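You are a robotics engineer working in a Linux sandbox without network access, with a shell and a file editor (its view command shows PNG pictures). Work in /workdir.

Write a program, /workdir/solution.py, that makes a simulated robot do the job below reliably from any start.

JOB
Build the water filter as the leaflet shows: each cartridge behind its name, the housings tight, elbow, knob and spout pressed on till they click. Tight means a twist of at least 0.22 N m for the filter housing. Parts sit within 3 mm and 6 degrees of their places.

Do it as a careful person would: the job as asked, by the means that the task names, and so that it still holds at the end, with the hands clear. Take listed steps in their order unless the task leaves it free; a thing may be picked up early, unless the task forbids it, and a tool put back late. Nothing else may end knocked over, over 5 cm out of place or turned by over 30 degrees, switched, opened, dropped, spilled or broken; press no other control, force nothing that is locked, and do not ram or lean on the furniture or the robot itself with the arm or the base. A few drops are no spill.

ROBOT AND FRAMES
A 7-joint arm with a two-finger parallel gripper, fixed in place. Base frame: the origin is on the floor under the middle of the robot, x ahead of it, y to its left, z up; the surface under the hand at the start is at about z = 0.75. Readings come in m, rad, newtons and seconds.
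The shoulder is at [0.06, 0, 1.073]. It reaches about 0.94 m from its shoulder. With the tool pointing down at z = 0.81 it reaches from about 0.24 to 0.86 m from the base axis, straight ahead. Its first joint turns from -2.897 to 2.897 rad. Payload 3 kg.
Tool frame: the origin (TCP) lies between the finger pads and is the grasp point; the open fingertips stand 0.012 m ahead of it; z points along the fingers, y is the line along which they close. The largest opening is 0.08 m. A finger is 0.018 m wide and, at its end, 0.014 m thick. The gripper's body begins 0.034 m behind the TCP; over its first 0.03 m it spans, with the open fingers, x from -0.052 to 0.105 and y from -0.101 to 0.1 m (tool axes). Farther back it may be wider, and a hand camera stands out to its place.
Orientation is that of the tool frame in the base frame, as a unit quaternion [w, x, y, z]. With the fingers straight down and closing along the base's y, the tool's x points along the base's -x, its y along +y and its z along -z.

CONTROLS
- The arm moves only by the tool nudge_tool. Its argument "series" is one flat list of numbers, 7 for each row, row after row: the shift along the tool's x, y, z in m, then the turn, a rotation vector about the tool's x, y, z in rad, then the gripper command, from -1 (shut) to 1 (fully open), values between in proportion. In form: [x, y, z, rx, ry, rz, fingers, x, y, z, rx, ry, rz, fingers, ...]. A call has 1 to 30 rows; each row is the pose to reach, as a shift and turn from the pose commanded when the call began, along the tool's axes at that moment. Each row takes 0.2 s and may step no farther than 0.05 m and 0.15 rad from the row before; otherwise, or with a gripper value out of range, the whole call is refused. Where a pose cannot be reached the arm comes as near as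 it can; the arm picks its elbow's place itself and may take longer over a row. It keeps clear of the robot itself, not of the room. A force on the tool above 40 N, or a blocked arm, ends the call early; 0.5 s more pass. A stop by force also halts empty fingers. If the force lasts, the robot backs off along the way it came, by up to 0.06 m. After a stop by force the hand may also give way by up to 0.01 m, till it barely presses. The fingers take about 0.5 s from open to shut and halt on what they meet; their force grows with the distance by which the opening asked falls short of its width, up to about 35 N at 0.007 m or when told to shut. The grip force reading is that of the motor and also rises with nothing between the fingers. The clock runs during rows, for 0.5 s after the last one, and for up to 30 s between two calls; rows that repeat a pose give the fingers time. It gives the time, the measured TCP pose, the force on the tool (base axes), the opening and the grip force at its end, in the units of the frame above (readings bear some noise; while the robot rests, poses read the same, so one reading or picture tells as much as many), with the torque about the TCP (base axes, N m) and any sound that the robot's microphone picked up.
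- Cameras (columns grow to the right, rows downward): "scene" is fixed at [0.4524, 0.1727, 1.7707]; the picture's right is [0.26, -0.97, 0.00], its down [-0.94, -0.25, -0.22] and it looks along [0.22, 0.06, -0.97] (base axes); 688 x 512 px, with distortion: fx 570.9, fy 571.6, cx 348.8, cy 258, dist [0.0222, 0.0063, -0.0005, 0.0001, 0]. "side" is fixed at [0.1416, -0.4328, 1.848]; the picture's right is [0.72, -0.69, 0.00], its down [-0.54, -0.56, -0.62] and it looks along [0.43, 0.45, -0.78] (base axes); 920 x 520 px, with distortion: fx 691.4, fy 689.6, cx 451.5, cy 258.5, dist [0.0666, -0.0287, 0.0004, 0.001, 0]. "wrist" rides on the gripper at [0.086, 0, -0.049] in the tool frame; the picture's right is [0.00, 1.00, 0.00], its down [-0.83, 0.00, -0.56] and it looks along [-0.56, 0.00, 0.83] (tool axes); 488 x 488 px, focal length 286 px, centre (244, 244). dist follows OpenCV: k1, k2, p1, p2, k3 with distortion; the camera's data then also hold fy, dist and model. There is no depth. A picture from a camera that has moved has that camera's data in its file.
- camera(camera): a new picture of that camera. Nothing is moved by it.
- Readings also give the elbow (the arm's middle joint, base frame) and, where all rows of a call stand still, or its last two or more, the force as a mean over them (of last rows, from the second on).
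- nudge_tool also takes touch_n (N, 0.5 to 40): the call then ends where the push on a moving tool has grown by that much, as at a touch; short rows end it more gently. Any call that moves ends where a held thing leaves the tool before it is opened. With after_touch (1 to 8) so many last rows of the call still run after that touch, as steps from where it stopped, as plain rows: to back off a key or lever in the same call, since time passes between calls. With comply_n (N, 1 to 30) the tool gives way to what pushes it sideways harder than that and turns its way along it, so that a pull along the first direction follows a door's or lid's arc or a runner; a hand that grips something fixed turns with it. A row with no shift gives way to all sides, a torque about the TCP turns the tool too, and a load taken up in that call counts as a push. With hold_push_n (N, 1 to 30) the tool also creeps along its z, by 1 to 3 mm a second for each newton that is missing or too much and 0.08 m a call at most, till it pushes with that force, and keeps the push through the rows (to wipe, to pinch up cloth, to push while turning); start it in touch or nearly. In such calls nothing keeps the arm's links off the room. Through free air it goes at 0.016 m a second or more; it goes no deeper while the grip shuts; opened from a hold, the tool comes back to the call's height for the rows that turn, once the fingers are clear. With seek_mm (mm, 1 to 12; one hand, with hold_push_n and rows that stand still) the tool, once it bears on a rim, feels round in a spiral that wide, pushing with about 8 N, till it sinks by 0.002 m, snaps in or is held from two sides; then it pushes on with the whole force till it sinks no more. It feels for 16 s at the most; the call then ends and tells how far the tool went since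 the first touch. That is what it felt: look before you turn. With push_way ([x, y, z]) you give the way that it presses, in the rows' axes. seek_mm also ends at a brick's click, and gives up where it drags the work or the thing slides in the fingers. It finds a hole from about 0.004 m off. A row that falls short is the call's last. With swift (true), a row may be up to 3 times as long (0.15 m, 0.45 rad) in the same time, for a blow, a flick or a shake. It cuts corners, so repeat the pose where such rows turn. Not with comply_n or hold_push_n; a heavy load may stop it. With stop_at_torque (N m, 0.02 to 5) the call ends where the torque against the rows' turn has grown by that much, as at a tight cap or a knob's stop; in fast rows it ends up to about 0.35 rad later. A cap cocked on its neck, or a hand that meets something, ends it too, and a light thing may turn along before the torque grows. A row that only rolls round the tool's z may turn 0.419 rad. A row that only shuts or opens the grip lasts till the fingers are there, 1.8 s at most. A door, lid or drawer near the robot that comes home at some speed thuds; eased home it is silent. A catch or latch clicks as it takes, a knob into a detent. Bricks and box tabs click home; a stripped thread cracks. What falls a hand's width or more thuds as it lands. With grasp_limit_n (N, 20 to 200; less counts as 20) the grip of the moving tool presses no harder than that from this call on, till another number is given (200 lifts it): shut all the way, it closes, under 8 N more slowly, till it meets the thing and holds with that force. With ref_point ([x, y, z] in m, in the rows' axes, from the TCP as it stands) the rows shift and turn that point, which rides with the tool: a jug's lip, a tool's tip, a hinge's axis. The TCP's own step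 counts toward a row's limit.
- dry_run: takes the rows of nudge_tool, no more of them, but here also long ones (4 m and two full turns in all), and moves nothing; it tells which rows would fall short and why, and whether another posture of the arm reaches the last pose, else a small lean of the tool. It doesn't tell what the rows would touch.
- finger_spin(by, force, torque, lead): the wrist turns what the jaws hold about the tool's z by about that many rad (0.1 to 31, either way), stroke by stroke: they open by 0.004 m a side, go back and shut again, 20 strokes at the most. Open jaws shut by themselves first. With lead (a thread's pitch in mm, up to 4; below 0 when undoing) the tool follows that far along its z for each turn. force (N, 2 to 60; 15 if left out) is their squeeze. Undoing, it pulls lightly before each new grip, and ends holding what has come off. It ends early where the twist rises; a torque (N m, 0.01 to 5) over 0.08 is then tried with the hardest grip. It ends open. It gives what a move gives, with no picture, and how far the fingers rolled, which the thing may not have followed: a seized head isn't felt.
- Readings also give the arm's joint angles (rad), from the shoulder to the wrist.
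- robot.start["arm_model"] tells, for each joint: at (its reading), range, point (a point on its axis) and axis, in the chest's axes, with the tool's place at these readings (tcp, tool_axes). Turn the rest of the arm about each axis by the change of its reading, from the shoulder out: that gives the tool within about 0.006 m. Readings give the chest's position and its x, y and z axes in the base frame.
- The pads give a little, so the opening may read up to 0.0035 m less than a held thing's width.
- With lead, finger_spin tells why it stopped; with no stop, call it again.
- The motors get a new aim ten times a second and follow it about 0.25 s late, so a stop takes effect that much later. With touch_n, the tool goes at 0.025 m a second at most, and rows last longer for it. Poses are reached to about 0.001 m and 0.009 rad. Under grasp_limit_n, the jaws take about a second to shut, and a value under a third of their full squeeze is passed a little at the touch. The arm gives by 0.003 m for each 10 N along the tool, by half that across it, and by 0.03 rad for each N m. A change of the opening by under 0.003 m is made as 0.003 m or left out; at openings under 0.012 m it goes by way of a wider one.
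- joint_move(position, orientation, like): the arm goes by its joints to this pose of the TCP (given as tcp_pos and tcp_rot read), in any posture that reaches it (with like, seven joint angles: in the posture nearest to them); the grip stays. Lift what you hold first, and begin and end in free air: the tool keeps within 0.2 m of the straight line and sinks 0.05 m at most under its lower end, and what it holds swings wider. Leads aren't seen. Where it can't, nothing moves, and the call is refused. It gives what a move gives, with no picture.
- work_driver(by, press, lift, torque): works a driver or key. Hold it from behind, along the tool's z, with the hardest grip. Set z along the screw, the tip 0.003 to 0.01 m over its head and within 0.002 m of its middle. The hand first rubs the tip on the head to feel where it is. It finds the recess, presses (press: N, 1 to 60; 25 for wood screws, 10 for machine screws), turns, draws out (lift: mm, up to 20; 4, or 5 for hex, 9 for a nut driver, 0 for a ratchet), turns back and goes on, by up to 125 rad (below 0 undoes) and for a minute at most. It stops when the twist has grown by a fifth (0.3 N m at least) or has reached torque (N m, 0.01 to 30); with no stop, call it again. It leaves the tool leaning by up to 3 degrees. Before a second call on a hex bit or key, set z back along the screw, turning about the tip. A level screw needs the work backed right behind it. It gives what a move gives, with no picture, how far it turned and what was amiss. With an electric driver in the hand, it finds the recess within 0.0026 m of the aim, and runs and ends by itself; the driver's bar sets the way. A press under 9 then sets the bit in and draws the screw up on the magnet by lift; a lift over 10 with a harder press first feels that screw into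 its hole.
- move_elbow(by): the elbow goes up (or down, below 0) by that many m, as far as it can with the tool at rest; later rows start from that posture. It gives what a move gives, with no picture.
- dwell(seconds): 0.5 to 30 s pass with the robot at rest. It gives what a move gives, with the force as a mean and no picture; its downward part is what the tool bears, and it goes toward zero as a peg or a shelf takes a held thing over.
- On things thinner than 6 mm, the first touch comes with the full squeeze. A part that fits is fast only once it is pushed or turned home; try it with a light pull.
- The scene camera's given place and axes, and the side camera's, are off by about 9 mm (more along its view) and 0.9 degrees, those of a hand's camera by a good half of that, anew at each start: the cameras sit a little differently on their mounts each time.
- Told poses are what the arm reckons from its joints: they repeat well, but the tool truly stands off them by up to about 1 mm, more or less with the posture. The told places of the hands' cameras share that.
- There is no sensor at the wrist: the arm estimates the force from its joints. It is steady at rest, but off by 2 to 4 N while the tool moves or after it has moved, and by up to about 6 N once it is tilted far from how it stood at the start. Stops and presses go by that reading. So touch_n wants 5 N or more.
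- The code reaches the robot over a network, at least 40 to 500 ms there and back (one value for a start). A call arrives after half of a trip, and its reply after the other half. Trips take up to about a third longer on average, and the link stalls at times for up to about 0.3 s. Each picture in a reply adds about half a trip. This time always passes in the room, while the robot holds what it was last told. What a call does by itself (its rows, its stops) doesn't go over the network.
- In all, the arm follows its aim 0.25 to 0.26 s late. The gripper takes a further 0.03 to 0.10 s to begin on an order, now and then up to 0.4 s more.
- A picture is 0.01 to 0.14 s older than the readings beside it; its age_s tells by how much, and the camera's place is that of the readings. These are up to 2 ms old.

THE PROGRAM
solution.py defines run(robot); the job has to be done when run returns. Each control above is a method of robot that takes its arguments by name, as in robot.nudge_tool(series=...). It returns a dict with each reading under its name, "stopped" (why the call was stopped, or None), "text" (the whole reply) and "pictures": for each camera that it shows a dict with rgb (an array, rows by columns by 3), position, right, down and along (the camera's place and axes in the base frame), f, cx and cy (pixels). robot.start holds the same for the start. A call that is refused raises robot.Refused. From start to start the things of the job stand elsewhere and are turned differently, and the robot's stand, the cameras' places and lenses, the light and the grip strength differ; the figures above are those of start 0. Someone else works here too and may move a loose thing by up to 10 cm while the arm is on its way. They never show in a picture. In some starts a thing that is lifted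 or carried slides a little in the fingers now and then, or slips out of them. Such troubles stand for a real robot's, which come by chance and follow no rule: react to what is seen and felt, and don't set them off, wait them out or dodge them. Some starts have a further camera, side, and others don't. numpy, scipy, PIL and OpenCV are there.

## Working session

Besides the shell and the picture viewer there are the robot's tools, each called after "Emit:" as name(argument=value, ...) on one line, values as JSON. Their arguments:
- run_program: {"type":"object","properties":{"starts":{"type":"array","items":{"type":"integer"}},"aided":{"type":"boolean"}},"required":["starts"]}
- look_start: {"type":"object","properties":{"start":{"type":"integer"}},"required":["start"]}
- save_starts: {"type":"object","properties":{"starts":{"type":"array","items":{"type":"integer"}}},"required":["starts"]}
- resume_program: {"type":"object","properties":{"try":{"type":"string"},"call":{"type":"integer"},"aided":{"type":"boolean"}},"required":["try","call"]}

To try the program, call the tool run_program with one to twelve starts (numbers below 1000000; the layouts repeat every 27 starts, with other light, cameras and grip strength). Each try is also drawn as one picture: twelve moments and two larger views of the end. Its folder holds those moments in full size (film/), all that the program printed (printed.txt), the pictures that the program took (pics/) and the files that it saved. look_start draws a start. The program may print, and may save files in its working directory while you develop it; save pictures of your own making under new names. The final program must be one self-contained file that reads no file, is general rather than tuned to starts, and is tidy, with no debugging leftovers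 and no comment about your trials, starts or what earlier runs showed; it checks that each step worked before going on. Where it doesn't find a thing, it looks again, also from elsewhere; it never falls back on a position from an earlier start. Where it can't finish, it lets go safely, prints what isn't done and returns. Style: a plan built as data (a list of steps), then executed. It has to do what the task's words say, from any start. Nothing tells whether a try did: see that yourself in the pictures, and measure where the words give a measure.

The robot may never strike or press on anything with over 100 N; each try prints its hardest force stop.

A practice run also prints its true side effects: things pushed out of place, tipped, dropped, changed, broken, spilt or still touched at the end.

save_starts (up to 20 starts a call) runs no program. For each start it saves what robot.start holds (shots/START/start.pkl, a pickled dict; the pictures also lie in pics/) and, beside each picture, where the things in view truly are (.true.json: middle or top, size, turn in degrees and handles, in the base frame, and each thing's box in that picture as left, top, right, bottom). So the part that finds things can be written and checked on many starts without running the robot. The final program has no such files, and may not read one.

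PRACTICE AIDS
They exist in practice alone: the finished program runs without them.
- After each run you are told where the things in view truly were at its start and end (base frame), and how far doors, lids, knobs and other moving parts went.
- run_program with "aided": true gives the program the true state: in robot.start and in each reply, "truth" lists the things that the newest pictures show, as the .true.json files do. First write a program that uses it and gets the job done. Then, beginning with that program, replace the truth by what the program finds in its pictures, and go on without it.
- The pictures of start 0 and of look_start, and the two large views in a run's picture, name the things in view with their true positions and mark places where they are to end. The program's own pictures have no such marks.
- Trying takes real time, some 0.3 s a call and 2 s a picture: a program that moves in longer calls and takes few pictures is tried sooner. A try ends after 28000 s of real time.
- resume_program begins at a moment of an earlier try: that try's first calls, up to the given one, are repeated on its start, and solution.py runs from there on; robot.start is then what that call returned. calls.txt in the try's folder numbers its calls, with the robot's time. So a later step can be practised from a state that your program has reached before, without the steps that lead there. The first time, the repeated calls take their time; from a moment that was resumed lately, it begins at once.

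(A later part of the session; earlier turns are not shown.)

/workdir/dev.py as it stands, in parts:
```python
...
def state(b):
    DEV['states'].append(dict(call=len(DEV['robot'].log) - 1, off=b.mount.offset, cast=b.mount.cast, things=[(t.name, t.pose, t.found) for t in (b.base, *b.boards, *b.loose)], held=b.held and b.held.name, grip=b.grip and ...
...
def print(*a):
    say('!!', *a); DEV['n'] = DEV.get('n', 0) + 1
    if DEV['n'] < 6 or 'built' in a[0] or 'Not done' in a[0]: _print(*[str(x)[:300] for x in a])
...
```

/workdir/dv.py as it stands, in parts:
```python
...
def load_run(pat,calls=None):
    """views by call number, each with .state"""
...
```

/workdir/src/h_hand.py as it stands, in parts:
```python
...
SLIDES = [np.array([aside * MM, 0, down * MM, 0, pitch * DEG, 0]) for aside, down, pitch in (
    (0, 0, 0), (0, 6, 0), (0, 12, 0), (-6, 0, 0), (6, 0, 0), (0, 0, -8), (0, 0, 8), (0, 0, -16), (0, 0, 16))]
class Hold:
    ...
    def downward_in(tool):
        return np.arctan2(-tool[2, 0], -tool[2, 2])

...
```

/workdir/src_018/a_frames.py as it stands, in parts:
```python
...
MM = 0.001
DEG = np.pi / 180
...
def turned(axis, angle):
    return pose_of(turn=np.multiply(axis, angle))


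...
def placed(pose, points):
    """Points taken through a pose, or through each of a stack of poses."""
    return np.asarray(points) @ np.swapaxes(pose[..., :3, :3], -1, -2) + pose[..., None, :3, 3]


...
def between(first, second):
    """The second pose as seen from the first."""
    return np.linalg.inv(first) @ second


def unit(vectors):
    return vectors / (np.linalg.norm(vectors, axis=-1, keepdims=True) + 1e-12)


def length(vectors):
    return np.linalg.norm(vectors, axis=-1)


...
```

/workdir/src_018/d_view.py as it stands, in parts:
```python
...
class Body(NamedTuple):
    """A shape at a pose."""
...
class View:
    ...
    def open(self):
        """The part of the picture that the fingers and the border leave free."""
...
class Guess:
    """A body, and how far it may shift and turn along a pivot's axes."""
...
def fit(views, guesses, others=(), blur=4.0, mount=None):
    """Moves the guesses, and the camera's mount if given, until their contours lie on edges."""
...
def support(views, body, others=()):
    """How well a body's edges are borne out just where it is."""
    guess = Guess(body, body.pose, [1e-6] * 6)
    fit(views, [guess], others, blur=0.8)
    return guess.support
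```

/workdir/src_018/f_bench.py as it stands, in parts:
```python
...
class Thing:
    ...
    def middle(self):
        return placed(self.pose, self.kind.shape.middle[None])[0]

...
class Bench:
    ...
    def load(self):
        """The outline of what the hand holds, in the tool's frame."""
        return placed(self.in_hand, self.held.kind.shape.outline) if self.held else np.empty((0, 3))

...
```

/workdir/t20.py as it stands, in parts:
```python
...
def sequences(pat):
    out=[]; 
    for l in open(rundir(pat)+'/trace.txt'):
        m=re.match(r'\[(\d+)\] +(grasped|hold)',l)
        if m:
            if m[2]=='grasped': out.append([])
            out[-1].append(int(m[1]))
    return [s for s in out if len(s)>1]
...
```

View /workdir/viz/m.png

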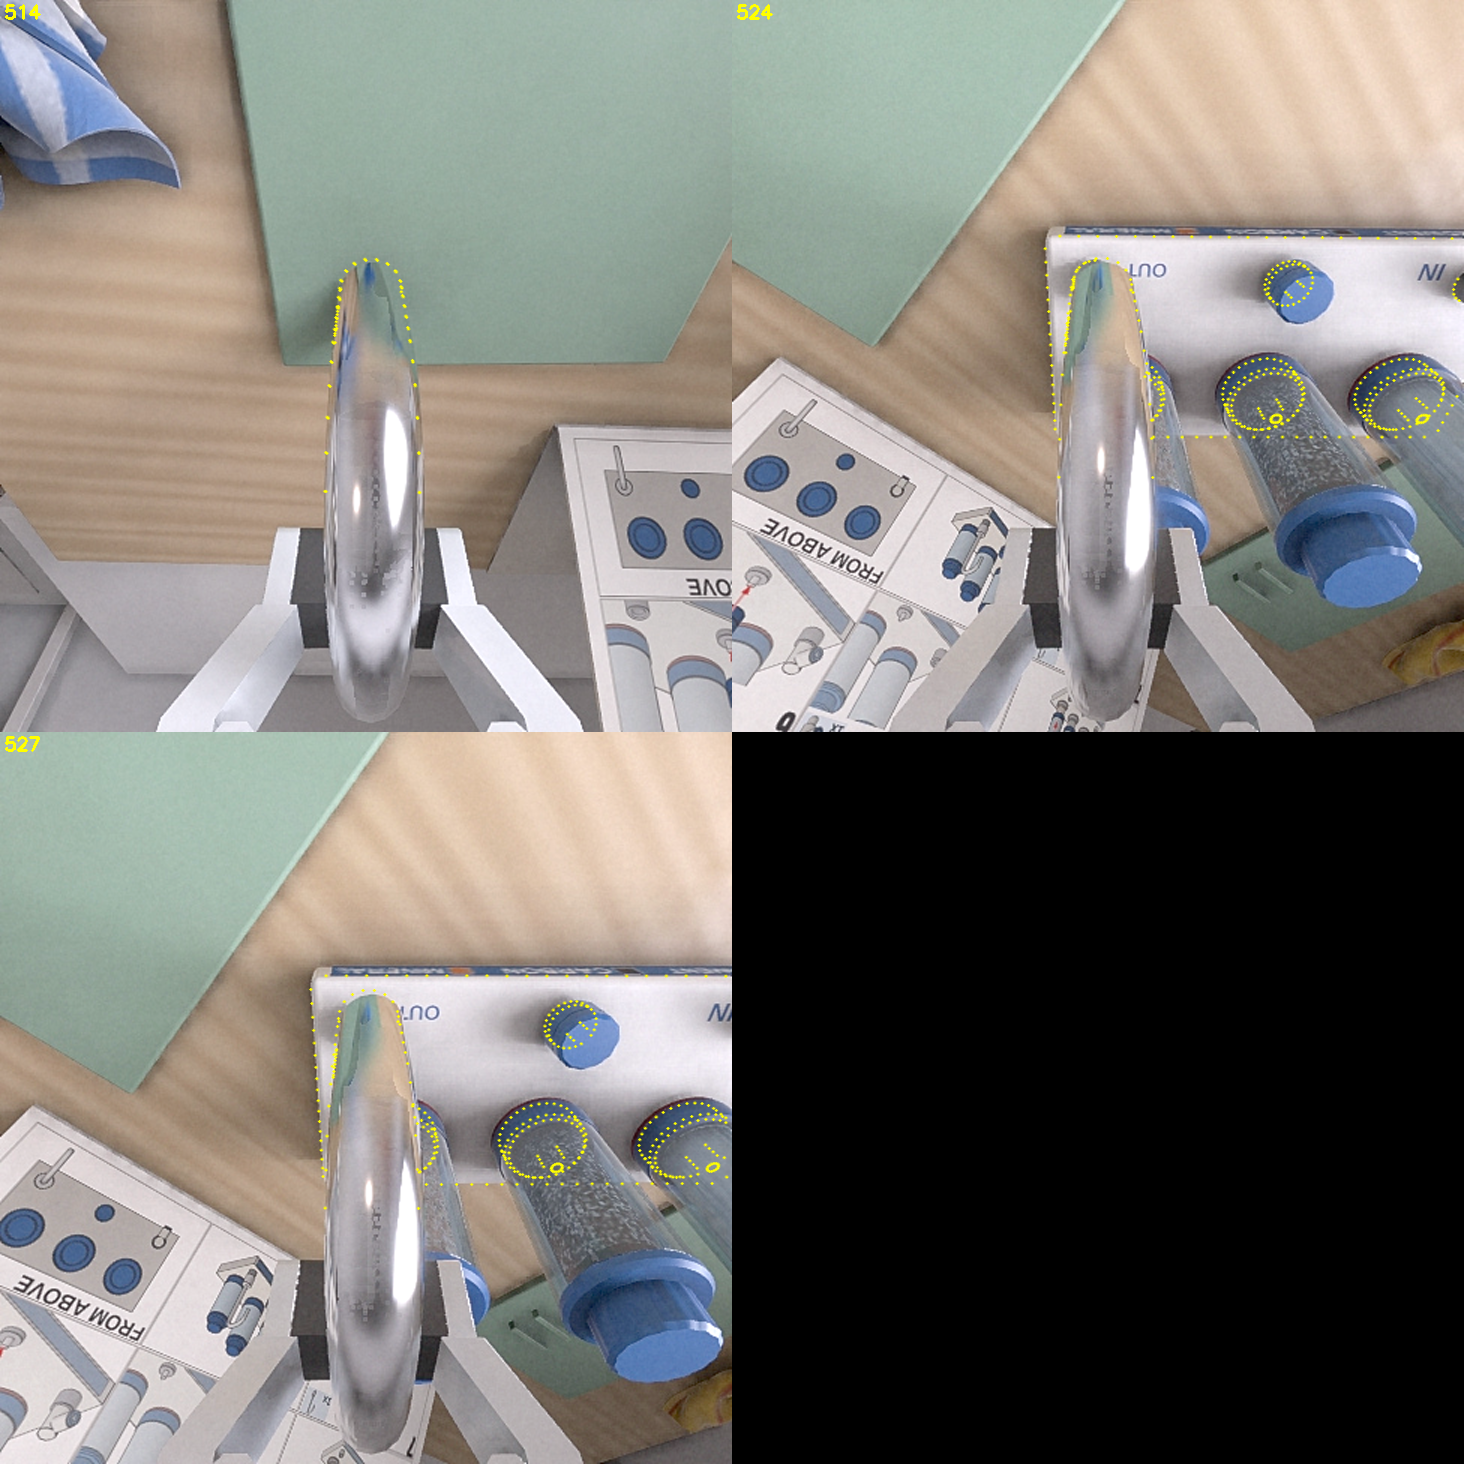

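```bash
cd /workdir; for d in runs/01[6-9]*; do [ -f $d/trace.txt ] && awk -v d=$(basename $d) '/STEP elbow/{f=1} f&&/STEP/{printf "%s%s:", (n++?" | ":d" "), $3} f&&/pushed/{gsub(/[(,]/,"",$3); printf " %s",$3} f&&/snap/{printf " *"} f&&/inspect/{printf " I"} f&&/!!/&&!/built/{printf " !"} f&&/grasp /{printf " G"} END{if(f)print ""}' $d/trace.txt; done; grep -h "hold \[" runs/01[789]*/trace.txt | wc -l; for d in runs/01[789]*; do awk -v d=$(basename $d) '/STEP spout/{f=1} f&&/hold|grasp/{print d,$0}' $d/trace.txt | grep "hold \[" | cut -c1-130; done
```

```text
016_start0 elbow: G G * 16 I | knob: G ! G 16 23 * 30 I | spout: ! ! ! ! ! ! ! ! ! ! ! !
016_start10 elbow: G G G * 16 * 23 I | knob: G 16 * 23 I | spout: G ! ! ! ! ! ! ! ! ! ! ! !
016_start13 elbow: G 8 G * 16 I | knob: G 16 23 * 30 I | spout: ! ! ! ! ! ! ! ! ! ! ! !
016_start14 elbow: ! G G G * 16 I | knob: G 16 23 30 I G 16 * 23 I | spout: G G ! G 16 23 30 I G 16 23 30 I G 16 23 30 I G 16 23 30 I G 16 23 30 I G 16 23 30 I G 16 * 23 I
016_start16 elbow: G * I | knob: G 16 23 * 30 I | spout: G G G 16 23 30 I G 16 23 30 I G 16 23 * 30 I
016_start2 elbow: ! ! ! ! ! ! ! ! ! ! ! ! | knob: G 16 23 * 30 I | spout: G 16 23 30 I G 16 * 23 I
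016_start20 elbow: G G G G G 16 * 23 I | knob: G ! G 16 23 * 30 I | spout: G 16 23 30 I G 16 23 30 I G 16 23 30 I G 16 23 30 I G 16 23 30 I G 16 23 30 I G 16 23 30 I G 16 23 30 I G 16 23 30 I G 16 23 30 I G 16 23 30 I G 16 23 30 I
016_start7 elbow: ! ! ! ! ! ! ! ! ! ! ! ! | knob: G * 16 I | spout: ! ! ! ! ! ! ! ! ! ! ! !
016_start8 elbow: G G * 16 I | knob: G ! G 16 * 23 I | spout: G 16 23 30 I G 16 23 * 30 I
017_start23 elbow: G * 16 I | knob: G * 16 I | spout: G ! 16 16 24 30 30 ! G 8 G 16 * 24 I
017_start27 elbow: G G 16 * 24 I | knob: G 16 * 24 I | spout: G 16 * 24 I
017_start32 elbow: G * 16 I | knob: G 16 * 24 I | spout: G G G G G G G G G G G G !
017_start34 elbow: G * 16 I | knob: G 16 * 24 I | spout: ! ! ! ! ! ! ! ! ! ! ! ! !
017_start36 elbow: G * 16 I | knob: G 16 16 24 * 30 I | spout: G * 16 I
017_start37 elbow: G G * 16 I | knob: G 16 * 24 I | spout: G 16 ! 16 16 24 30 30 ! G 8 ! 8 ! 8 ! 8 ! 8 ! 8 ! 8 ! 8 ! 8 ! 8 ! 8 ! 8 ! 8 ! 8 ! 8 ! 8 ! 8 ! 8 ! 8 ! 8 ! 8 ! 8 ! !
018_start58 elbow: G 8 * 16 I | knob: G ! ! ! ! ! ! ! ! ! ! ! ! !
018_start59 elbow: G 16 * 24 I | knob: G 16 * 24 I | spout: G ! G * 16 I
018_start64 elbow: G 8 G ! G G G G 8 * 16 I | knob: G 8 16 * 24 I | spout: G * 16 I
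018_start67 elbow: G * 16 I | knob: G 8 16 * 24 I | spout: G G G 16 * 24 I
018_start68 elbow: G G 8 * 16 I | knob: G 16 * 24 I | spout: G G * 16 I G * 16 I
019_start101 elbow: G G G 8 16 * 24 I | knob: G 16 * 24 I | spout: G * 16 I
019_start58 elbow: G * 16 I | knob: G 8 16 24 * 30 I | spout: G ! 8 16 24 30 30 ! G G 16 * 24 I
019_start66 elbow: G * 16 I | knob: G 16 * 24 I | spout: G ! G G * 16 I
019_start70 elbow: G 8 * 16 I | knob: G 16 * 24 I | spout: G G G 16 * 24 I
019_start76 elbow: G * I | knob: G 16 * 24 I | spout: G G ! G ! G G 8 * 16 I
019_start79 elbow: G 8 * 16 I | knob: G 16 * 24 I | spout: G G * 16 I
019_start83 elbow: G 8 G * 16 I | knob: G 16 * 24 I | spout: G 16 * 24 I
019_start84 elbow: G G 8 * 16 I | knob: G 16 * 24 I | spout: G * 16 I
019_start88 elbow: G 8 * 16 I | knob: G 8 16 * 24 I | spout: G 8 G * 16 I
379
017_start23 [441]   hold [0.0, -0.0, 0.4] [-0.4, 0.2, 0.5] sup 0.40 err[0.2, -0.1, 0.6] z0.781 t4 y-91.0
017_start23 [444]   hold [0.0, -0.4, 1.1] [0.2, 0.2, -0.1] sup 0.38 err[1.0, -0.9, -1.4] z0.817 t0 y8.0
017_start23 [447]   hold [-0.0, -0.0, 0.5] [0.4, -3.3, 0.3] sup 0.44 err[0.3, 3.3, -3.1] z0.802 t0 y8.0
017_start23 [503]   hold [0.2, 0.7, 0.5] [-1.5, 1.7, -0.6] sup 0.29 err[0.1, 1.2, 0.2] z0.794 t1 y-177.0
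017_start27 [483]   hold [-0.0, -0.2, 1.3] [0.6, 1.6, -1.6] sup 0.38 err[0.5, -0.9, -1.5] z0.819 t0 y-17.0
017_start32 [490]   hold [0.0, 0.0, -0.3] [0.0, 0.9, 0.2] sup 0.41 err[-0.3, -1.3, -1.5] z0.762 t94 y-149.0
017_start32 [493]   hold [0.0, 0.1, -0.5] [-0.0, 0.3, 0.1] sup 0.38 err[-0.8, -1.3, -1.5] z0.747 t94 y-147.0
017_start32 [517]   hold [-0.0, -0.0, 0.3] [0.0, -0.1, 0.2] sup 0.47 err[0.6, -0.6, -0.1] z0.764 t94 y-175.0
017_start32 [541]   hold [-0.0, 0.0, 0.4] [-0.0, -0.7, -0.0] sup 0.42 err[1.2, -0.3, -1.2] z0.766 t94 y-168.0
017_start32 [544]   hold [0.0, 0.0, -0.3] [-0.0, 0.5, -0.1] sup 0.48 err[0.4, 0.3, -2.1] z0.764 t94 y-171.0
017_start32 [547]   hold [-0.0, -0.1, 0.5] [0.1, 0.0, -0.0] sup 0.43 err[0.5, -0.2, -1.9] z0.749 t93 y-163.0
017_start32 [570]   hold [0.0, -0.0, -0.5] [0.1, -0.1, -0.0] sup 0.43 err[-0.2, -0.1, -1.0] z0.766 t94 y-179.0
017_start32 [575]   hold [-0.0, -0.2, 0.7] [0.2, -0.0, 0.3] sup 0.33 err[-0.5, -0.9, -1.4] z0.746 t94 y-162.0
017_start32 [595]   hold [0.0, -0.0, -0.4] [0.0, -0.3, 0.0] sup 0.48 err[-0.2, -0.8, -1.0] z0.766 t94 y-165.0
017_start32 [598]   hold [-0.1, 0.1, 0.8] [-0.2, -0.4, 0.1] sup 0.35 err[0.5, -0.7, -1.0] z0.762 t94 y-156.0
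017_start32 [601]   hold [0.0, 0.2, -0.5] [-0.2, 0.5, 0.1] sup 0.39 err[-0.7, -0.7, -1.3] z0.745 t95 y-152.0
017_start32 [623]   hold [0.0, 0.3, -0.2] [-0.2, -0.1, -0.1] sup 0.44 err[0.9, -0.7, -2.9] z0.766 t94 y-169.0
017_start32 [648]   hold [-0.0, -0.0, 0.5] [0.0, -0.3, 0.0] sup 0.39 err[0.7, 0.1, -3.0] z0.767 t94 y-175.0
017_start32 [650]   hold [0.0, -0.2, -0.3] [0.2, 0.1, -0.1] sup 0.51 err[0.8, -0.9, -2.7] z0.766 t93 y-169.0
017_start32 [672]   hold [-0.0, 0.1, 0.2] [-0.1, -0.3, 0.1] sup 0.51 err[0.7, -1.2, -1.4] z0.765 t94 y-168.0
017_start32 [674]   hold [0.0, -0.1, -0.6] [0.1, 0.1, 0.1] sup 0.39 err[-0.1, -1.1, -0.9] z0.763 t94 y-154.0
017_start32 [677]   hold [-0.0, -0.0, 0.5] [-0.0, 0.0, 0.1] sup 0.36 err[-0.0, -0.6, -1.2] z0.745 t94 y-161.0
017_start32 [697]   hold [-0.0, -0.0, 0.4] [0.0, -0.3, 0.1] sup 0.38 err[-0.1, 0.1, -3.6] z0.766 t94 y-178.0
017_start32 [699]   hold [0.0, -0.3, -0.5] [0.3, 0.6, -0.1] sup 0.35 err[-0.2, -0.0, -3.3] z0.767 t93 y-142.0
017_start32 [702]   hold [-0.0, 0.1, 0.8] [-0.1, -0.3, -0.1] sup 0.39 err[0.4, -0.8, -3.9] z0.752 t92 y-149.0
017_start32 [722]   hold [0.0, -0.1, -0.3] [0.1, 0.2, 0.1] sup 0.45 err[-0.0, -0.2, -3.3] z0.766 t94 y-176.0
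017_start32 [725]   hold [-0.0, 0.3, 0.1] [-0.2, -0.1, -0.0] sup 0.51 err[0.7, -0.5, -2.8] z0.768 t92 y-162.0
017_start32 [727]   hold [-0.0, -0.5, -0.0] [0.4, 0.1, 0.2] sup 0.43 err[0.6, -0.2, -2.7] z0.75 t93 y-150.0
017_start32 [748]   hold [-0.0, -0.4, 0.2] [0.4, -0.5, -0.1] sup 0.36 err[-0.7, -0.1, -1.0] z0.766 t94 y-168.0
017_start32 [752]   hold [-0.0, 0.3, 0.4] [-0.4, 0.1, 0.0] sup 0.38 err[-0.5, 0.0, -1.5] z0.746 t94 y-175.0
017_start32 [781]   hold [-0.0, -0.2, 0.4] [0.2, -0.1, 0.0] sup 0.41 err[-0.0, -1.0, -2.3] z0.748 t94 y-139.0
017_start36 [448]   hold [0.0, -0.5, 0.5] [0.2, -0.1, -0.2] sup 0.40 err[-0.6, -0.4, -1.1] z0.817 t1 y-105.0
017_start37 [483]   hold [-0.0, 0.1, -0.8] [-0.3, -1.7, 0.5] sup 0.24 err[0.2, -1.9, -1.1] z0.818 t1 y175.0
017_start37 [485]   hold [0.0, 0.3, -0.3] [0.9, -1.8, 0.2] sup 0.44 err[-0.9, -3.5, -2.0] z0.8 t1 y175.0
017_start37 [548]   hold [-0.2, 0.8, 0.4] [2.1, -1.4, -0.1] sup 0.33 err[1.1, 0.8, -2.0] z0.868 t27 y-20.0
017_start37 [564]   hold [-0.0, -0.3, -0.0] [0.2, 0.0, 0.1] sup 0.53 err[1.0, 0.5, -1.6] z0.877 t23 y-20.0
017_start37 [571]   hold [0.2, 0.7, 0.1] [-0.1, 0.2, 0.0] sup 0.36 err[1.4, 1.0, -1.7] z0.885 t22 y-20.0
017_start37 [574]   hold [-0.3, -0.4, -0.3] [-0.1, -0.2, -0.0] sup 0.43 err[1.0, 0.1, -1.3] z0.886 t21 y-20.0
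017_start37 [577]   hold [0.4, -0.7, 0.3] [-0.2, -0.0, -0.2] sup 0.31 err[1.2, 0.4, -2.0] z0.883 t21 y-20.0
017_start37 [584]   hold [-0.0, 0.7, -0.0] [-0.0, -0.1, 0.0] sup 0.40 err[1.4, 0.1, -2.2] z0.89 t20 y-21.0
017_start37 [603]   hold [-0.5, -0.1, -0.4] [-0.0, -0.1, -0.0] sup 0.46 err[0.5, 0.3, -1.5] z0.889 t18 y-21.0
017_start37 [610]   hold [0.6, 0.1, 0.5] [-0.1, 0.0, -0.1] sup 0.38 err[0.7, 0.7, -1.8] z0.893 t17 y-21.0
017_start37 [626]   hold [-0.3, -0.0, -0.3] [0.5, 0.2, 0.2] sup 0.47 err[1.1, 0.4, -1.4] z0.905 t15 y-21.0
017_start37 [639]   hold [0.3, -0.0, 0.3] [0.1, -0.0, -0.0] sup 0.53 err[0.5, -0.0, -1.6] z0.902 t15 y-21.0
017_start37 [698]   hold [-0.5, -0.4, -0.4] [-0.9, -0.5, -0.5] sup 0.48 err[1.1, -0.4, -2.4] z0.892 t15 y-23.0
017_start37 [701]   hold [0.4, 0.3, 0.3] [0.5, 0.4, 0.3] sup 0.46 err[1.2, 0.1, -2.3] z0.893 t14 y-22.0
017_start37 [710]   hold [-0.1, -0.6, -0.1] [-0.4, -0.0, -0.1] sup 0.47 err[0.6, 0.4, -1.6] z0.893 t15 y-23.0
017_start37 [713]   hold [-0.2, 0.5, -0.2] [0.4, 0.0, 0.1] sup 0.41 err[1.2, 0.4, -1.8] z0.892 t15 y-23.0
017_start37 [752]   hold [0.0, 0.3, 0.0] [-0.4, 0.0, 0.0] sup 0.44 err[1.5, -0.1, -2.0] z0.891 t14 y-23.0
017_start37 [758]   hold [0.7, 0.3, 0.5] [0.6, 0.1, 0.2] sup 0.47 err[1.2, -0.1, -2.4] z0.896 t14 y-23.0
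017_start37 [761]   hold [-0.5, -0.2, -0.4] [-0.4, -0.3, -0.2] sup 0.49 err[1.5, 0.7, -2.2] z0.896 t14 y-23.0
017_start37 [770]   hold [0.3, -0.3, 0.2] [0.4, 0.8, 0.2] sup 0.34 err[0.9, 0.2, -2.2] z0.896 t15 y-24.0
017_start37 [773]   hold [-0.4, 0.1, -0.3] [0.2, -0.4, 0.1] sup 0.41 err[0.4, -0.1, -2.5] z0.896 t15 y-23.0
017_start37 [797]   hold [0.1, -0.4, 0.1] [-0.5, 0.0, -0.2] sup 0.50 err[1.1, 0.5, -2.0] z0.897 t14 y-23.0
017_start37 [809]   hold [-0.1, 0.3, -0.1] [-0.0, -0.3, -0.0] sup 0.49 err[0.9, 0.5, -2.4] z0.899 t14 y-23.0
018_start59 [772]   hold [-0.0, -0.1, -0.1] [-1.2, 4.6, 1.4] sup 0.29 err[2.5, -2.6, -1.9] z0.752 t98 y-34.0
018_start59 [774]   hold [-0.1, -0.1, -0.4] [-0.7, 0.0, -0.1] sup 0.42 err[1.9, -2.5, -2.8] z0.776 t98 y-34.0
018_start59 [777]   hold [-0.1, 0.3, -0.1] [0.0, -0.3, 0.7] sup 0.35 err[2.8, -1.4, -1.7] z0.768 t93 y32.0
018_start59 [780]   hold [0.2, 0.2, 0.4] [-2.3, 0.2, 1.2] sup 0.46 err[2.8, -0.9, -4.1] z0.744 t94 y30.0
018_start59 [809]   hold [-1.1, 0.1, -1.0] [0.4, 0.1, 0.2] sup 0.42 err[-0.4, -0.8, -0.8] z0.818 t1 y-1.0
018_start64 [762]   hold [-0.0, 0.5, 0.0] [-0.4, 0.4, 0.7] sup 0.23 err[-1.4, 0.9, -1.0] z0.817 t1 y174.0
018_start67 [525]   hold [-0.0, -0.5, 0.0] [0.4, 0.0, 0.3] sup 0.55 err[-0.2, -0.7, 0.4] z0.743 t94 y-159.0
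018_start67 [552]   hold [-0.7, 0.3, -0.2] [0.2, 0.4, -0.1] sup 0.49 err[1.6, -0.4, 1.1] z0.796 t2 y37.0
018_start67 [554]   hold [-0.2, 0.3, -0.1] [-0.5, -0.2, -0.3] sup 0.50 err[1.3, -0.0, 1.4] z0.778 t1 y37.0
018_start68 [568]   hold [-0.3, -0.3, 5.0] [1.1, 0.2, -0.6] sup 0.36 err[-0.2, 0.0, -1.7] z0.758 t94 y-77.0
018_start68 [628]   hold [-0.0, 0.3, -0.1] [-0.1, -0.4, 0.2] sup 0.62 err[-0.7, -1.0, -0.8] z0.805 t1 y134.0
018_start68 [634]   hold [0.0, 0.1, -0.2] [0.4, -0.1, 0.1] sup 0.62 err[-0.5, -0.8, -0.8] z0.799 t0 y138.0
019_start101 [566]   hold [-0.0, 0.3, -0.3] [-0.1, -0.3, 0.3] sup 0.56 err[0.3, 0.1, -0.6] z0.817 t0 y-169.0
019_start58 [519]   hold [-0.0, 0.2, -1.7] [0.3, -2.7, -0.2] sup 0.60 err[1.7, 0.9, -0.7] z0.819 t0 y-45.0
019_start58 [521]   hold [-0.0, -0.3, 0.6] [0.1, 0.4, 0.1] sup 0.65 err[2.5, 1.1, -1.5] z0.844 t0 y-45.0
019_start58 [527]   hold [0.0, 0.1, -0.8] [-0.1, -0.2, 0.1] sup 0.68 err[1.9, 0.7, -0.4] z0.8 t2 y-45.0
019_start58 [618]   hold [0.1, 0.8, 1.3] [2.0, -1.2, -0.8] sup 0.51 err[-0.4, -1.5, 0.4] z0.747 t93 y75.0
019_start58 [647]   hold [0.4, -0.1, 0.2] [-0.2, -0.4, 0.3] sup 0.56 err[-1.0, -0.8, -0.5] z0.816 t1 y-44.0
019_start66 [507]   hold [0.2, 0.2, -0.6] [-0.7, -9.4, 0.4] sup 0.30 err[-0.8, 1.3, 3.3] z0.775 t90 y35.0
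019_start66 [511]   hold [-1.4, -0.6, 1.5] [0.1, 9.2, -0.9] sup 0.35 err[0.1, -0.4, -0.4] z0.793 t10 y-1.0
019_start66 [518]   hold [0.3, -0.1, 0.1] [0.8, 0.6, 0.1] sup 0.45 err[-0.2, -1.5, -0.4] z0.763 t95 y-168.0
019_start70 [491]   hold [-0.0, 0.1, 0.0] [-0.6, -0.5, 0.3] sup 0.29 err[-1.3, -0.2, 1.0] z0.762 t94 y147.0
019_start70 [494]   hold [0.0, 0.1, -0.0] [-0.3, -2.2, 0.3] sup 0.30 err[-0.7, -0.3, 0.6] z0.744 t94 y157.0
019_start70 [519]   hold [0.0, 0.1, 0.0] [-0.2, 0.3, -0.8] sup 0.33 err[0.7, -0.5, 1.9] z0.767 t94 y-173.0
019_start70 [523]   hold [0.7, -0.5, 1.0] [-0.2, -0.9, -0.5] sup 0.32 err[0.7, -1.4, -0.8] z0.795 t1 y56.0
019_start76 [579]   hold [-0.8, 0.2, -0.4] [1.5, 0.1, 0.6] sup 0.32 err[0.3, -0.9, 0.1] z0.779 t1 y56.0
019_start76 [638]   hold [0.0, 0.2, -0.8] [-0.2, 3.1, 0.2] sup 0.21 err[-1.6, 0.4, -1.7] z0.754 t97 y-135.0
019_start76 [640]   hold [0.0, 0.2, -0.0] [-0.9, 0.4, -0.2] sup 0.37 err[-2.1, 0.9, -2.5] z0.778 t97 y-134.0
019_start76 [644]   hold [-0.0, 0.2, -0.1] [-0.3, 0.5, -0.0] sup 0.53 err[1.3, -2.0, -3.1] z0.761 t93 y7.0
019_start76 [647]   hold [0.0, -0.1, 0.5] [-0.2, -0.3, 0.1] sup 0.48 err[0.6, -1.8, -3.6] z0.745 t93 y11.0
019_start76 [673]   hold [-0.0, 0.1, -0.0] [0.1, -1.1, -0.1] sup 0.27 err[1.5, -1.1, -1.5] z0.766 t94 y-39.0
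019_start76 [678]   hold [-0.2, 1.0, -0.2] [2.7, 1.1, 1.0] sup 0.38 err[0.0, -0.6, -0.0] z0.796 t2 y-3.0
019_start76 [704]   hold [0.0, 0.1, 0.7] [-0.2, 0.3, 0.3] sup 0.34 err[-1.4, -1.2, -1.2] z0.781 t5 y0.0
019_start76 [707]   hold [-0.0, -0.0, -0.4] [-1.1, -1.7, -0.6] sup 0.49 err[-1.3, 0.3, -1.2] z0.819 t1 y12.0
019_start79 [489]   hold [-0.8, -0.5, 0.2] [0.2, -0.2, -0.2] sup 0.33 err[1.4, 0.7, -1.0] z0.795 t2 y34.0
019_start79 [517]   hold [0.0, -0.6, 0.8] [0.1, -0.0, -0.8] sup 0.41 err[-0.7, 1.2, -2.4] z0.817 t0 y177.0
019_start83 [542]   hold [-0.0, 0.3, 0.0] [0.2, 0.6, 0.1] sup 0.56 err[0.1, -0.0, -1.0] z0.817 t1 y16.0
019_start84 [555]   hold [-0.0, 0.2, -0.1] [-0.6, -0.5, -1.4] sup 0.43 err[0.4, 0.2, -0.6] z0.816 t1 y149.0
019_start88 [519]   hold [0.5, 1.0, 0.7] [-1.5, -1.7, -1.1] sup 0.25 err[2.5, 0.5, -1.6] z0.796 t1 y-1.0
019_start88 [552]   hold [-0.0, 0.3, 0.8] [-0.1, -1.0, 0.1] sup 0.49 err[0.2, 0.9, -1.0] z0.816 t0 y80.0
```

```bash
cd /workdir; grep -l "Hold(" t*.py; for f in $(grep -l "Hold(" t*.py | tail -2); do echo "## $f"; cat $f; done
```

```text
t20.py
## t20.py
from ob import *
import re
def sequences(pat):
    out=[]; 
    for l in open(rundir(pat)+'/trace.txt'):
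        m=re.match(r'\[(\d+)\] +(grasped|hold)',l)
        if m:
            if m[2]=='grasped': out.append([])
            out[-1].append(int(m[1]))
    return [s for s in out if len(s)>1]
def rel(v,name,in_hand):
    T=[t for t in v.truth if name.split()[0] in t['name'] and 'board' not in t['name']]
    m=placed(in_hand,KINDS[name].shape.middle[None])[0]
    return min((m-placed(np.linalg.inv(v.tool),[t['centre']])[0] for t in T),key=length)*1000
for pat in sys.argv[1:] if __name__=="__main__" else []:
    S=sequences(pat); V=load_run(pat,[c for s in S for c in s])
    for s in S:
        v=V[s[0]]; name=v.held.name; ih=np.linalg.inv(v.state['grip'][0]); h=Hold(KINDS[name],ih,v.tool,v); e0=rel(v,name,ih); ih0=ih; txt=''; worst=0
        for c in s[1:]:
            v=V[c]; ih=h.update(ih,v.tool,v); e=rel(v,name,ih); still=rel(v,name,ih0); w=v.tool[:3,:3]@e; ws=v.tool[:3,:3]@still; worst=max(worst,length(w[:2]),length(ws[:2]),abs(w[2])-1,abs(ws[2])-1)
            txt+=f' {c}:{length(w[:2]):.1f},{w[2]:.0f}({length(ws[:2]):.1f},{ws[2]:.0f})'
        if worst>2.3: print(pat[4:],name[:8],'%.1f'%length(e0),txt)
```

```bash
cd /workdir; export OMP_NUM_THREADS=1; cat > t33.py <<'EOF'
from t20 import *
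class HoldB(Hold):
    GAIN=0.08; TIGHT=0.4*MM
    def appearance(self, pose, tool, view, leeway, slide=None, turns=True):
        angles=np.array([2,3,3])*DEG
        if not turns: angles=np.minimum(angles,self.TIGHT/length(placed(between(tool,pose),self.shape.outline)).max())
        guess = Guess(Body(self.shape, pose), tool @ turned(Y, self.downward),[leeway[0], 0.5 * MM, leeway[1], *angles])
        if slide is not None:
            guess.change, guess.doubt = slide, guess.doubt * [1, 1, 2, 1, 3, 1]
        fit([view], [guess], blur=2 if slide is None else 6)
        return guess
    def update(self, in_hand, tool, view):
        swing, self.downward = self.downward_in(tool) - self.downward, self.downward_in(tool)
        across_sight = length(unit(tool[:3, 3] - view.eye)[:2])
        likely = (0.03 + np.array([np.sin(swing) ** 2, 2 * across_sight ** 6])) * MM
        pose = tool @ in_hand @ np.linalg.inv(self.bias)
        best = self.appearance(pose, tool, view, likely, turns=False)
        rival = self.appearance(pose, tool, view, likely)
        if rival.support>best.support+self.GAIN: best=rival
        for leeway, gain in ((likely, 0.1), ((3 * MM, 2 * MM), 0.3)):
            if best.support < self.clarity - gain:
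                rival = max((self.appearance(pose, tool, view, leeway, slide) for slide in SLIDES), key=lambda guess: guess.support)
                if rival.support > best.support + gain:
                    best = rival
        if best.support < support([view], Body(self.shape, pose)) + 0.15:
            return in_hand
        return between(tool, best.pose @ self.bias)
class HoldC(HoldB): GAIN=0.15
class Still(Hold):
    def update(self,i,t,v): return i
def err(v,name,ih):
    T=[t for t in v.truth if name.split()[0] in t['name'] and 'board' not in t['name']]
    p=v.tool@ih; m=placed(p,KINDS[name].shape.middle[None])[0]; t=min(T,key=lambda t:length(m-t['centre']))
    e=(m-t['centre'])*1000; tilt=np.degrees(np.arccos(np.clip(p[2,2],-1,1)))
    return length(e[:2]),e[2],tilt-t['tilt']
if __name__=='__main__':
  R=[]
  for d in sorted(sum((glob.glob('runs/'+p) for p in sys.argv[2:]),[])):
    pat=d[5:]
    if not os.path.exists(d+'/states.pkl'): continue
    S=[s[:7] for s in sequences(pat)]; V=load_run(pat,[c for s in S for c in s])
    for s in S:
        v0=V[s[0]]; name=v0.held.name; ih0=np.linalg.inv(v0.state['grip'][0]); rows=[]
        for H in (Still,Hold,HoldB,HoldC):
            h=H(KINDS[name],ih0,v0.tool,v0); ih=ih0; row=[]
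            for c in s[1:]:
                ih=h.update(ih,V[c].tool,V[c]); row.append(err(V[c],name,ih))
            rows.append(row)
        R.append((pat,name,s,np.array(rows),v0.state['grip'][1]))
  pickle.dump(R,open(sys.argv[1],'wb'))
EOF
time (python t33.py h1.pkl '017*' '018_start5*' > o1.txt 2>&1 & python t33.py h2.pkl '019*' '018_start[67]*' > o2.txt 2>&1; wait); cat o1.txt o2.txt
cat > t34.py <<'EOF'
import pickle,numpy as np
np.set_printoptions(precision=2,suppress=True,linewidth=170)
R=pickle.load(open('h1.pkl','rb'))+pickle.load(open('h2.pkl','rb'))
for n in sorted({r[1] for r in R}):
    E=np.array([r[3][:,-1] for r in R if r[1]==n])
    print(n,len(E),'xy rms',np.sqrt((E[:,:,0]**2).mean(0)),'>2.5:',(E[:,:,0]>2.5).sum(0),'z rms',np.sqrt((E[:,:,1]**2).mean(0)),'tilt rms',np.sqrt((E[:,:,2]**2).mean(0)),'>2.5:',(abs(E[:,:,2])>2.5).sum(0))
for p,n,s,E,w in R:
    e=E[:,-1]
    if 'ring' not in n and (np.ptp(e[1:,0])>1.2 or np.ptp(abs(e[1:,2]))>1.5 or e[2,0]>3 or abs(e[2,2])>3): print(p,n[:8],s[-1],'xy',e[:,0].round(1),'z',e[:,1].round(0),'tilt',e[:,2].round(0))
EOF
python t34.py
```

```text
carbon cartridge 20 xy rms [1.03 1.16 1.13 1.08] >2.5: [0 0 0 0] z rms [0.76 0.87 0.9  0.85] tilt rms [0.58 0.73 0.66 0.56] >2.5: [0 0 0 0]
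elbow 32 xy rms [1.36 1.52 1.53 1.52] >2.5: [1 2 2 2] z rms [0.81 0.77 0.78 0.78] tilt rms [1.43 1.01 0.77 0.78] >2.5: [1 2 0 0]
housing 61 xy rms [1.2  1.14 1.14 1.14] >2.5: [1 0 0 0] z rms [3.78 3.03 3.06 3.  ] tilt rms [0.49 0.49 0.5  0.49] >2.5: [0 0 0 0]
knob 19 xy rms [0.93 1.15 1.14 1.1 ] >2.5: [0 0 0 0] z rms [1.15 1.03 1.01 1.01] tilt rms [0.53 1.54 1.39 1.44] >2.5: [0 3 2 2]
mineral cartridge 23 xy rms [0.9  1.08 1.06 1.09] >2.5: [0 1 1 1] z rms [1.27 1.14 1.11 1.13] tilt rms [36.44 36.39 36.42 36.42] >2.5: [1 1 1 1]
seal ring 70 xy rms [1.37 1.47 1.44 1.41] >2.5: [0 3 4 3] z rms [1.54 1.47 1.4  1.43] tilt rms [3.71 3.69 3.7  3.7 ] >2.5: [28 33 30 29]
sediment cartridge 23 xy rms [1.32 1.46 1.45 1.45] >2.5: [1 1 1 1] z rms [0.85 0.99 1.01 1.01] tilt rms [0.5  0.8  0.65 0.65] >2.5: [0 0 0 0]
spout 49 xy rms [1.15 1.36 1.18 1.27] >2.5: [1 3 2 3] z rms [1.51 1.63 1.69 1.78] tilt rms [1.04 0.95 0.81 0.78] >2.5: [2 2 1 1]
017_start23 spout 454 xy [0.5 4.6 0.7 0.7] z [-1. -2. -2. -2.] tilt [ 0. -1.  0.  0.]
017_start37 spout 497 xy [3.5 2.8 2.5 4.1] z [-4. -1. -3. -5.] tilt [ 0.  3.  2. -2.]
018_start59 mineral  511 xy [1.3 2.5 2.6 2.6] z [-4. -3. -3. -3.] tilt [-175. -174. -175. -175.]
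018_start64 sediment 284 xy [3.4 3.3 3.4 3.4] z [1. 2. 2. 2.] tilt [0. 0. 0. 0.]
018_start64 elbow 529 xy [1.8 3.3 3.2 3.2] z [2. 2. 2. 2.] tilt [-0. -0. -0. -0.]
018_start68 elbow 490 xy [0.3 1.2 1.1 1.1] z [ 0. -0.  0.  0.] tilt [-0. -3.  0.  0.]
018_start68 knob 527 xy [1.2 0.8 0.8 0.8] z [-1. -1. -1. -1.] tilt [ 0. -4. -4. -4.]
019_start88 spout 522 xy [0.7 2.5 2.1 2.1] z [-2. -2. -2. -2.] tilt [-0. -2. -0. -0.]
real	1m32.278s
user	2m31.493s
sys	0m1.587s
```

```bash
cd /workdir; cat > t35.py <<'EOF'
import pickle,numpy as np
np.set_printoptions(precision=1,suppress=True,linewidth=170)
R=pickle.load(open('h1.pkl','rb'))+pickle.load(open('h2.pkl','rb'))
for p,n,s,E,w in R:
    if (n=='spout' and p in('019_start58','019_start66','017_start37')) or ('ring' not in n and (E[0,:,0].max()>3 or abs(E[0,:,1]).max()>4 or abs(E[0,:,2]).max()>3)):
        print(p,n,s)
        for k in (0,1,2): print('    ',E[k,:,0],E[k,:,1],E[k,:,2])
EOF
python t35.py
```

```text
017_start37 spout [477, 479, 483, 485, 492, 494, 497]
     [0.6 0.2 0.5 3.7 3.3 3.5] [-1.6 -1.3 -1.6 -3.4 -3.6 -3.8] [-1.2 -0.9  0.6  0.  -0.4  0.2]
     [0.6 2.5 4.  5.8 3.3 2.8] [-1.6 -1.6 -2.2 -4.2 -0.7 -0.9] [-1.2  1.4  1.3 -3.8  2.9  3.5]
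     [0.6 0.3 0.  3.2 2.8 2.5] [-1.6 -1.3 -1.6 -2.5 -2.7 -2.9] [-1.2 -0.9  0.6  2.1  1.8  2.4]
017_start37 spout [541, 543, 548, 551, 558, 561, 564]
     [2.4 1.4 1.8 1.3 1.2 1.3] [-1.  -2.7 -2.9 -1.9 -2.6 -2.3] [-0.3  0.8  0.1  0.6  0.1  0.9]
     [2.4 1.3 1.8 1.3 1.3 1.1] [-1.  -2.  -2.2 -1.2 -1.9 -1.7] [-0.3 -0.6 -1.3 -0.8 -1.4 -0.7]
     [2.4 1.3 1.8 1.3 1.3 1.1] [-1.  -2.  -2.2 -1.2 -1.9 -1.7] [-0.3 -0.6 -1.3 -0.8 -1.4 -0.6]
018_start59 mineral cartridge [501, 503, 508, 511]
     [4.6 0.7 1.3] [ 1.1 -4.8 -4.3] [  -0.4 -179.8 -174.7]
     [4.6 2.2 2.5] [ 1.1 -3.2 -3.1] [  -0.4 -179.4 -174.5]
     [4.6 2.  2.6] [ 1.1 -3.3 -2.7] [  -0.4 -179.7 -174.6]
018_start59 spout [766, 768, 772, 774, 777, 780]
     [1.9 1.9 1.6 2.  1.4] [-0.3  3.3  2.4  3.2  2.7] [-0.6 -4.3 -4.3 -4.1 -4.7]
     [2.  3.6 3.1 2.8 2.5] [-0.1 -2.6 -3.6 -0.9 -3.1] [-0.7  0.   0.3 -0.4 -0.1]
     [1.9 3.7 3.4 3.  2.6] [ 0.1 -3.  -3.6 -2.9 -3.7] [-0.6  0.7  0.   0.2 -0.4]
018_start64 sediment cartridge [277, 279, 282, 284]
     [2.4 3.3 3.4] [1.  1.4 1.4] [-0.4  0.1  0.1]
     [2.4 3.2 3.3] [1.  1.7 1.7] [-0.4  0.2  0.2]
     [2.4 3.4 3.4] [1.  2.1 2.1] [-0.4  0.3  0.3]
018_start64 housing [373, 375, 379, 382, 386, 392, 395]
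     [1.5 1.6 1.6 1.6 3.3 2.3] [ 0.7  5.5  5.6  5.6  5.5 10.9] [0.3 0.2 0.1 0.1 1.7 1.1]
     [1.5 1.  1.2 0.5 0.7 1.1] [0.7 7.2 7.3 7.3 0.9 4.9] [ 0.3  1.3 -1.4 -1.4  0.7 -0.9]
     [1.5 1.2 1.4 1.1 2.8 1.1] [0.7 0.3 0.4 0.4 0.3 5.1] [ 0.3  0.8 -0.6 -0.6  1.1 -0.9]
019_start58 housing [281, 283]
     [4.] [25.1] [0.2]
     [2.3] [21.5] [1.4]
     [2.3] [21.5] [1.4]
019_start58 housing [305, 307, 311, 313, 317]
     [0.4 1.1 1.  1.1] [1.5 7.1 8.6 8.1] [ 0.2 -0.7 -0.2 -0.1]
     [0.4 1.3 0.7 0.7] [1.5 5.6 2.  0.8] [ 0.2 -0.4  0.  -0.1]
     [0.4 0.9 0.7 0.7] [1.5 1.1 2.7 0.8] [ 0.2 -0.7  0.  -0.1]
019_start58 elbow [435, 437, 441, 444]
     [0.3 2.6 2.6] [-0.6  0.6  0.4] [ 0.5 -6.7  7.3]
     [0.3 1.  1.2] [-0.6 -0.7 -1.2] [ 0.5  1.4 -0.5]
     [0.3 1.  1.2] [-0.6 -0.7 -1.2] [ 0.5  1.4 -0.5]
019_start58 spout [514, 516, 519, 521, 524, 527]
     [0.7 1.1 0.5 1.1 1. ] [-1.4 -1.3 -1.6 -1.5 -1.1] [-0.3  0.5  0.4  0.7  0.7]
     [0.7 1.6 2.5 1.7 1.8] [-1.4 -0.7 -1.6 -1.6 -0.5] [-0.3  2.3  2.  -1.4 -1.6]
     [0.7 1.1 0.5 1.1 1.1] [-1.4 -1.3 -1.6 -1.  -0.6] [-0.3  0.5  0.4  0.7  0.7]
019_start58 spout [609, 611, 615, 618]
     [1.3 1.3 1. ] [-0.9  0.1  0.6] [-0.2  0.7  0.2]
     [1.3 1.4 1.2] [-0.9 -0.2  0.3] [-0.2  1.4  0.9]
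     [1.3 1.4 1.2] [-0.9 -0.2  0.3] [-0.2  1.4  0.9]
019_start58 spout [641, 643, 647, 650]
     [1.6 1.1 1.5] [-0.4 -0.2 -0.3] [-0.5 -0.6 -0.6]
     [1.6 1.3 1.6] [-0.4 -0.5 -0.5] [-0.5 -0.2 -0.9]
     [1.6 1.1 1.5] [-0.4 -0.2 -0.3] [-0.5 -0.6 -0.6]
019_start66 spout [505, 507, 511, 513, 518, 520]
     [0.7 1.6 1.1 1.3 0.8] [ 0.2 -1.2 -1.   1.1  0.5] [-0.7 -0.7 -0.7 -1.1 -0.9]
     [0.7 0.4 1.4 1.4 0.5] [ 0.2 -0.4 -0.2 -0.3 -1. ] [-0.7 -0.7 -0.7 -0.5 -0.4]
     [0.7 0.5 1.4 1.5 0.5] [ 0.2 -0.4 -0.2 -0.4 -1.1] [-0.7 -0.7 -0.6 -0.9 -0.8]
019_start66 spout [542, 544, 548, 551]
     [1.  0.2 0.6] [-0.6 -1.1 -0.8] [-0.9 -0.6 -0.6]
     [1.  0.2 0.6] [-0.6 -1.1 -0.8] [-0.9 -0.6 -0.6]
     [1.  0.2 0.6] [-0.6 -1.1 -0.8] [-0.9 -0.6 -0.6]
019_start66 spout [572, 574, 577, 580]
     [1.  0.2 0.6] [-2.  -2.1 -1.4] [-0.4  0.1  0.1]
     [1.  0.4 0.8] [-2.  -2.4 -1.7] [-0.4  0.   0. ]
     [1.  0.5 0.9] [-2.  -2.6 -1.9] [-0.4  0.1  0.1]
019_start76 spout [632, 634, 638, 640, 644, 647]
     [1.3 1.  1.5 2.1 1.4] [1.4 0.6 0.6 0.5 0.4] [-0.2 -3.3 -3.3 -3.2 -3.4]
     [1.3 1.6 2.3 2.4 1.8] [ 1.4 -2.2 -2.7 -3.1 -3.4] [-0.2  0.   0.2  0.8  0.3]
     [1.3 1.6 2.2 2.4 1.8] [ 1.4 -2.2 -2.  -2.2 -2.3] [-0.2  0.   0.   0.2 -0. ]
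```

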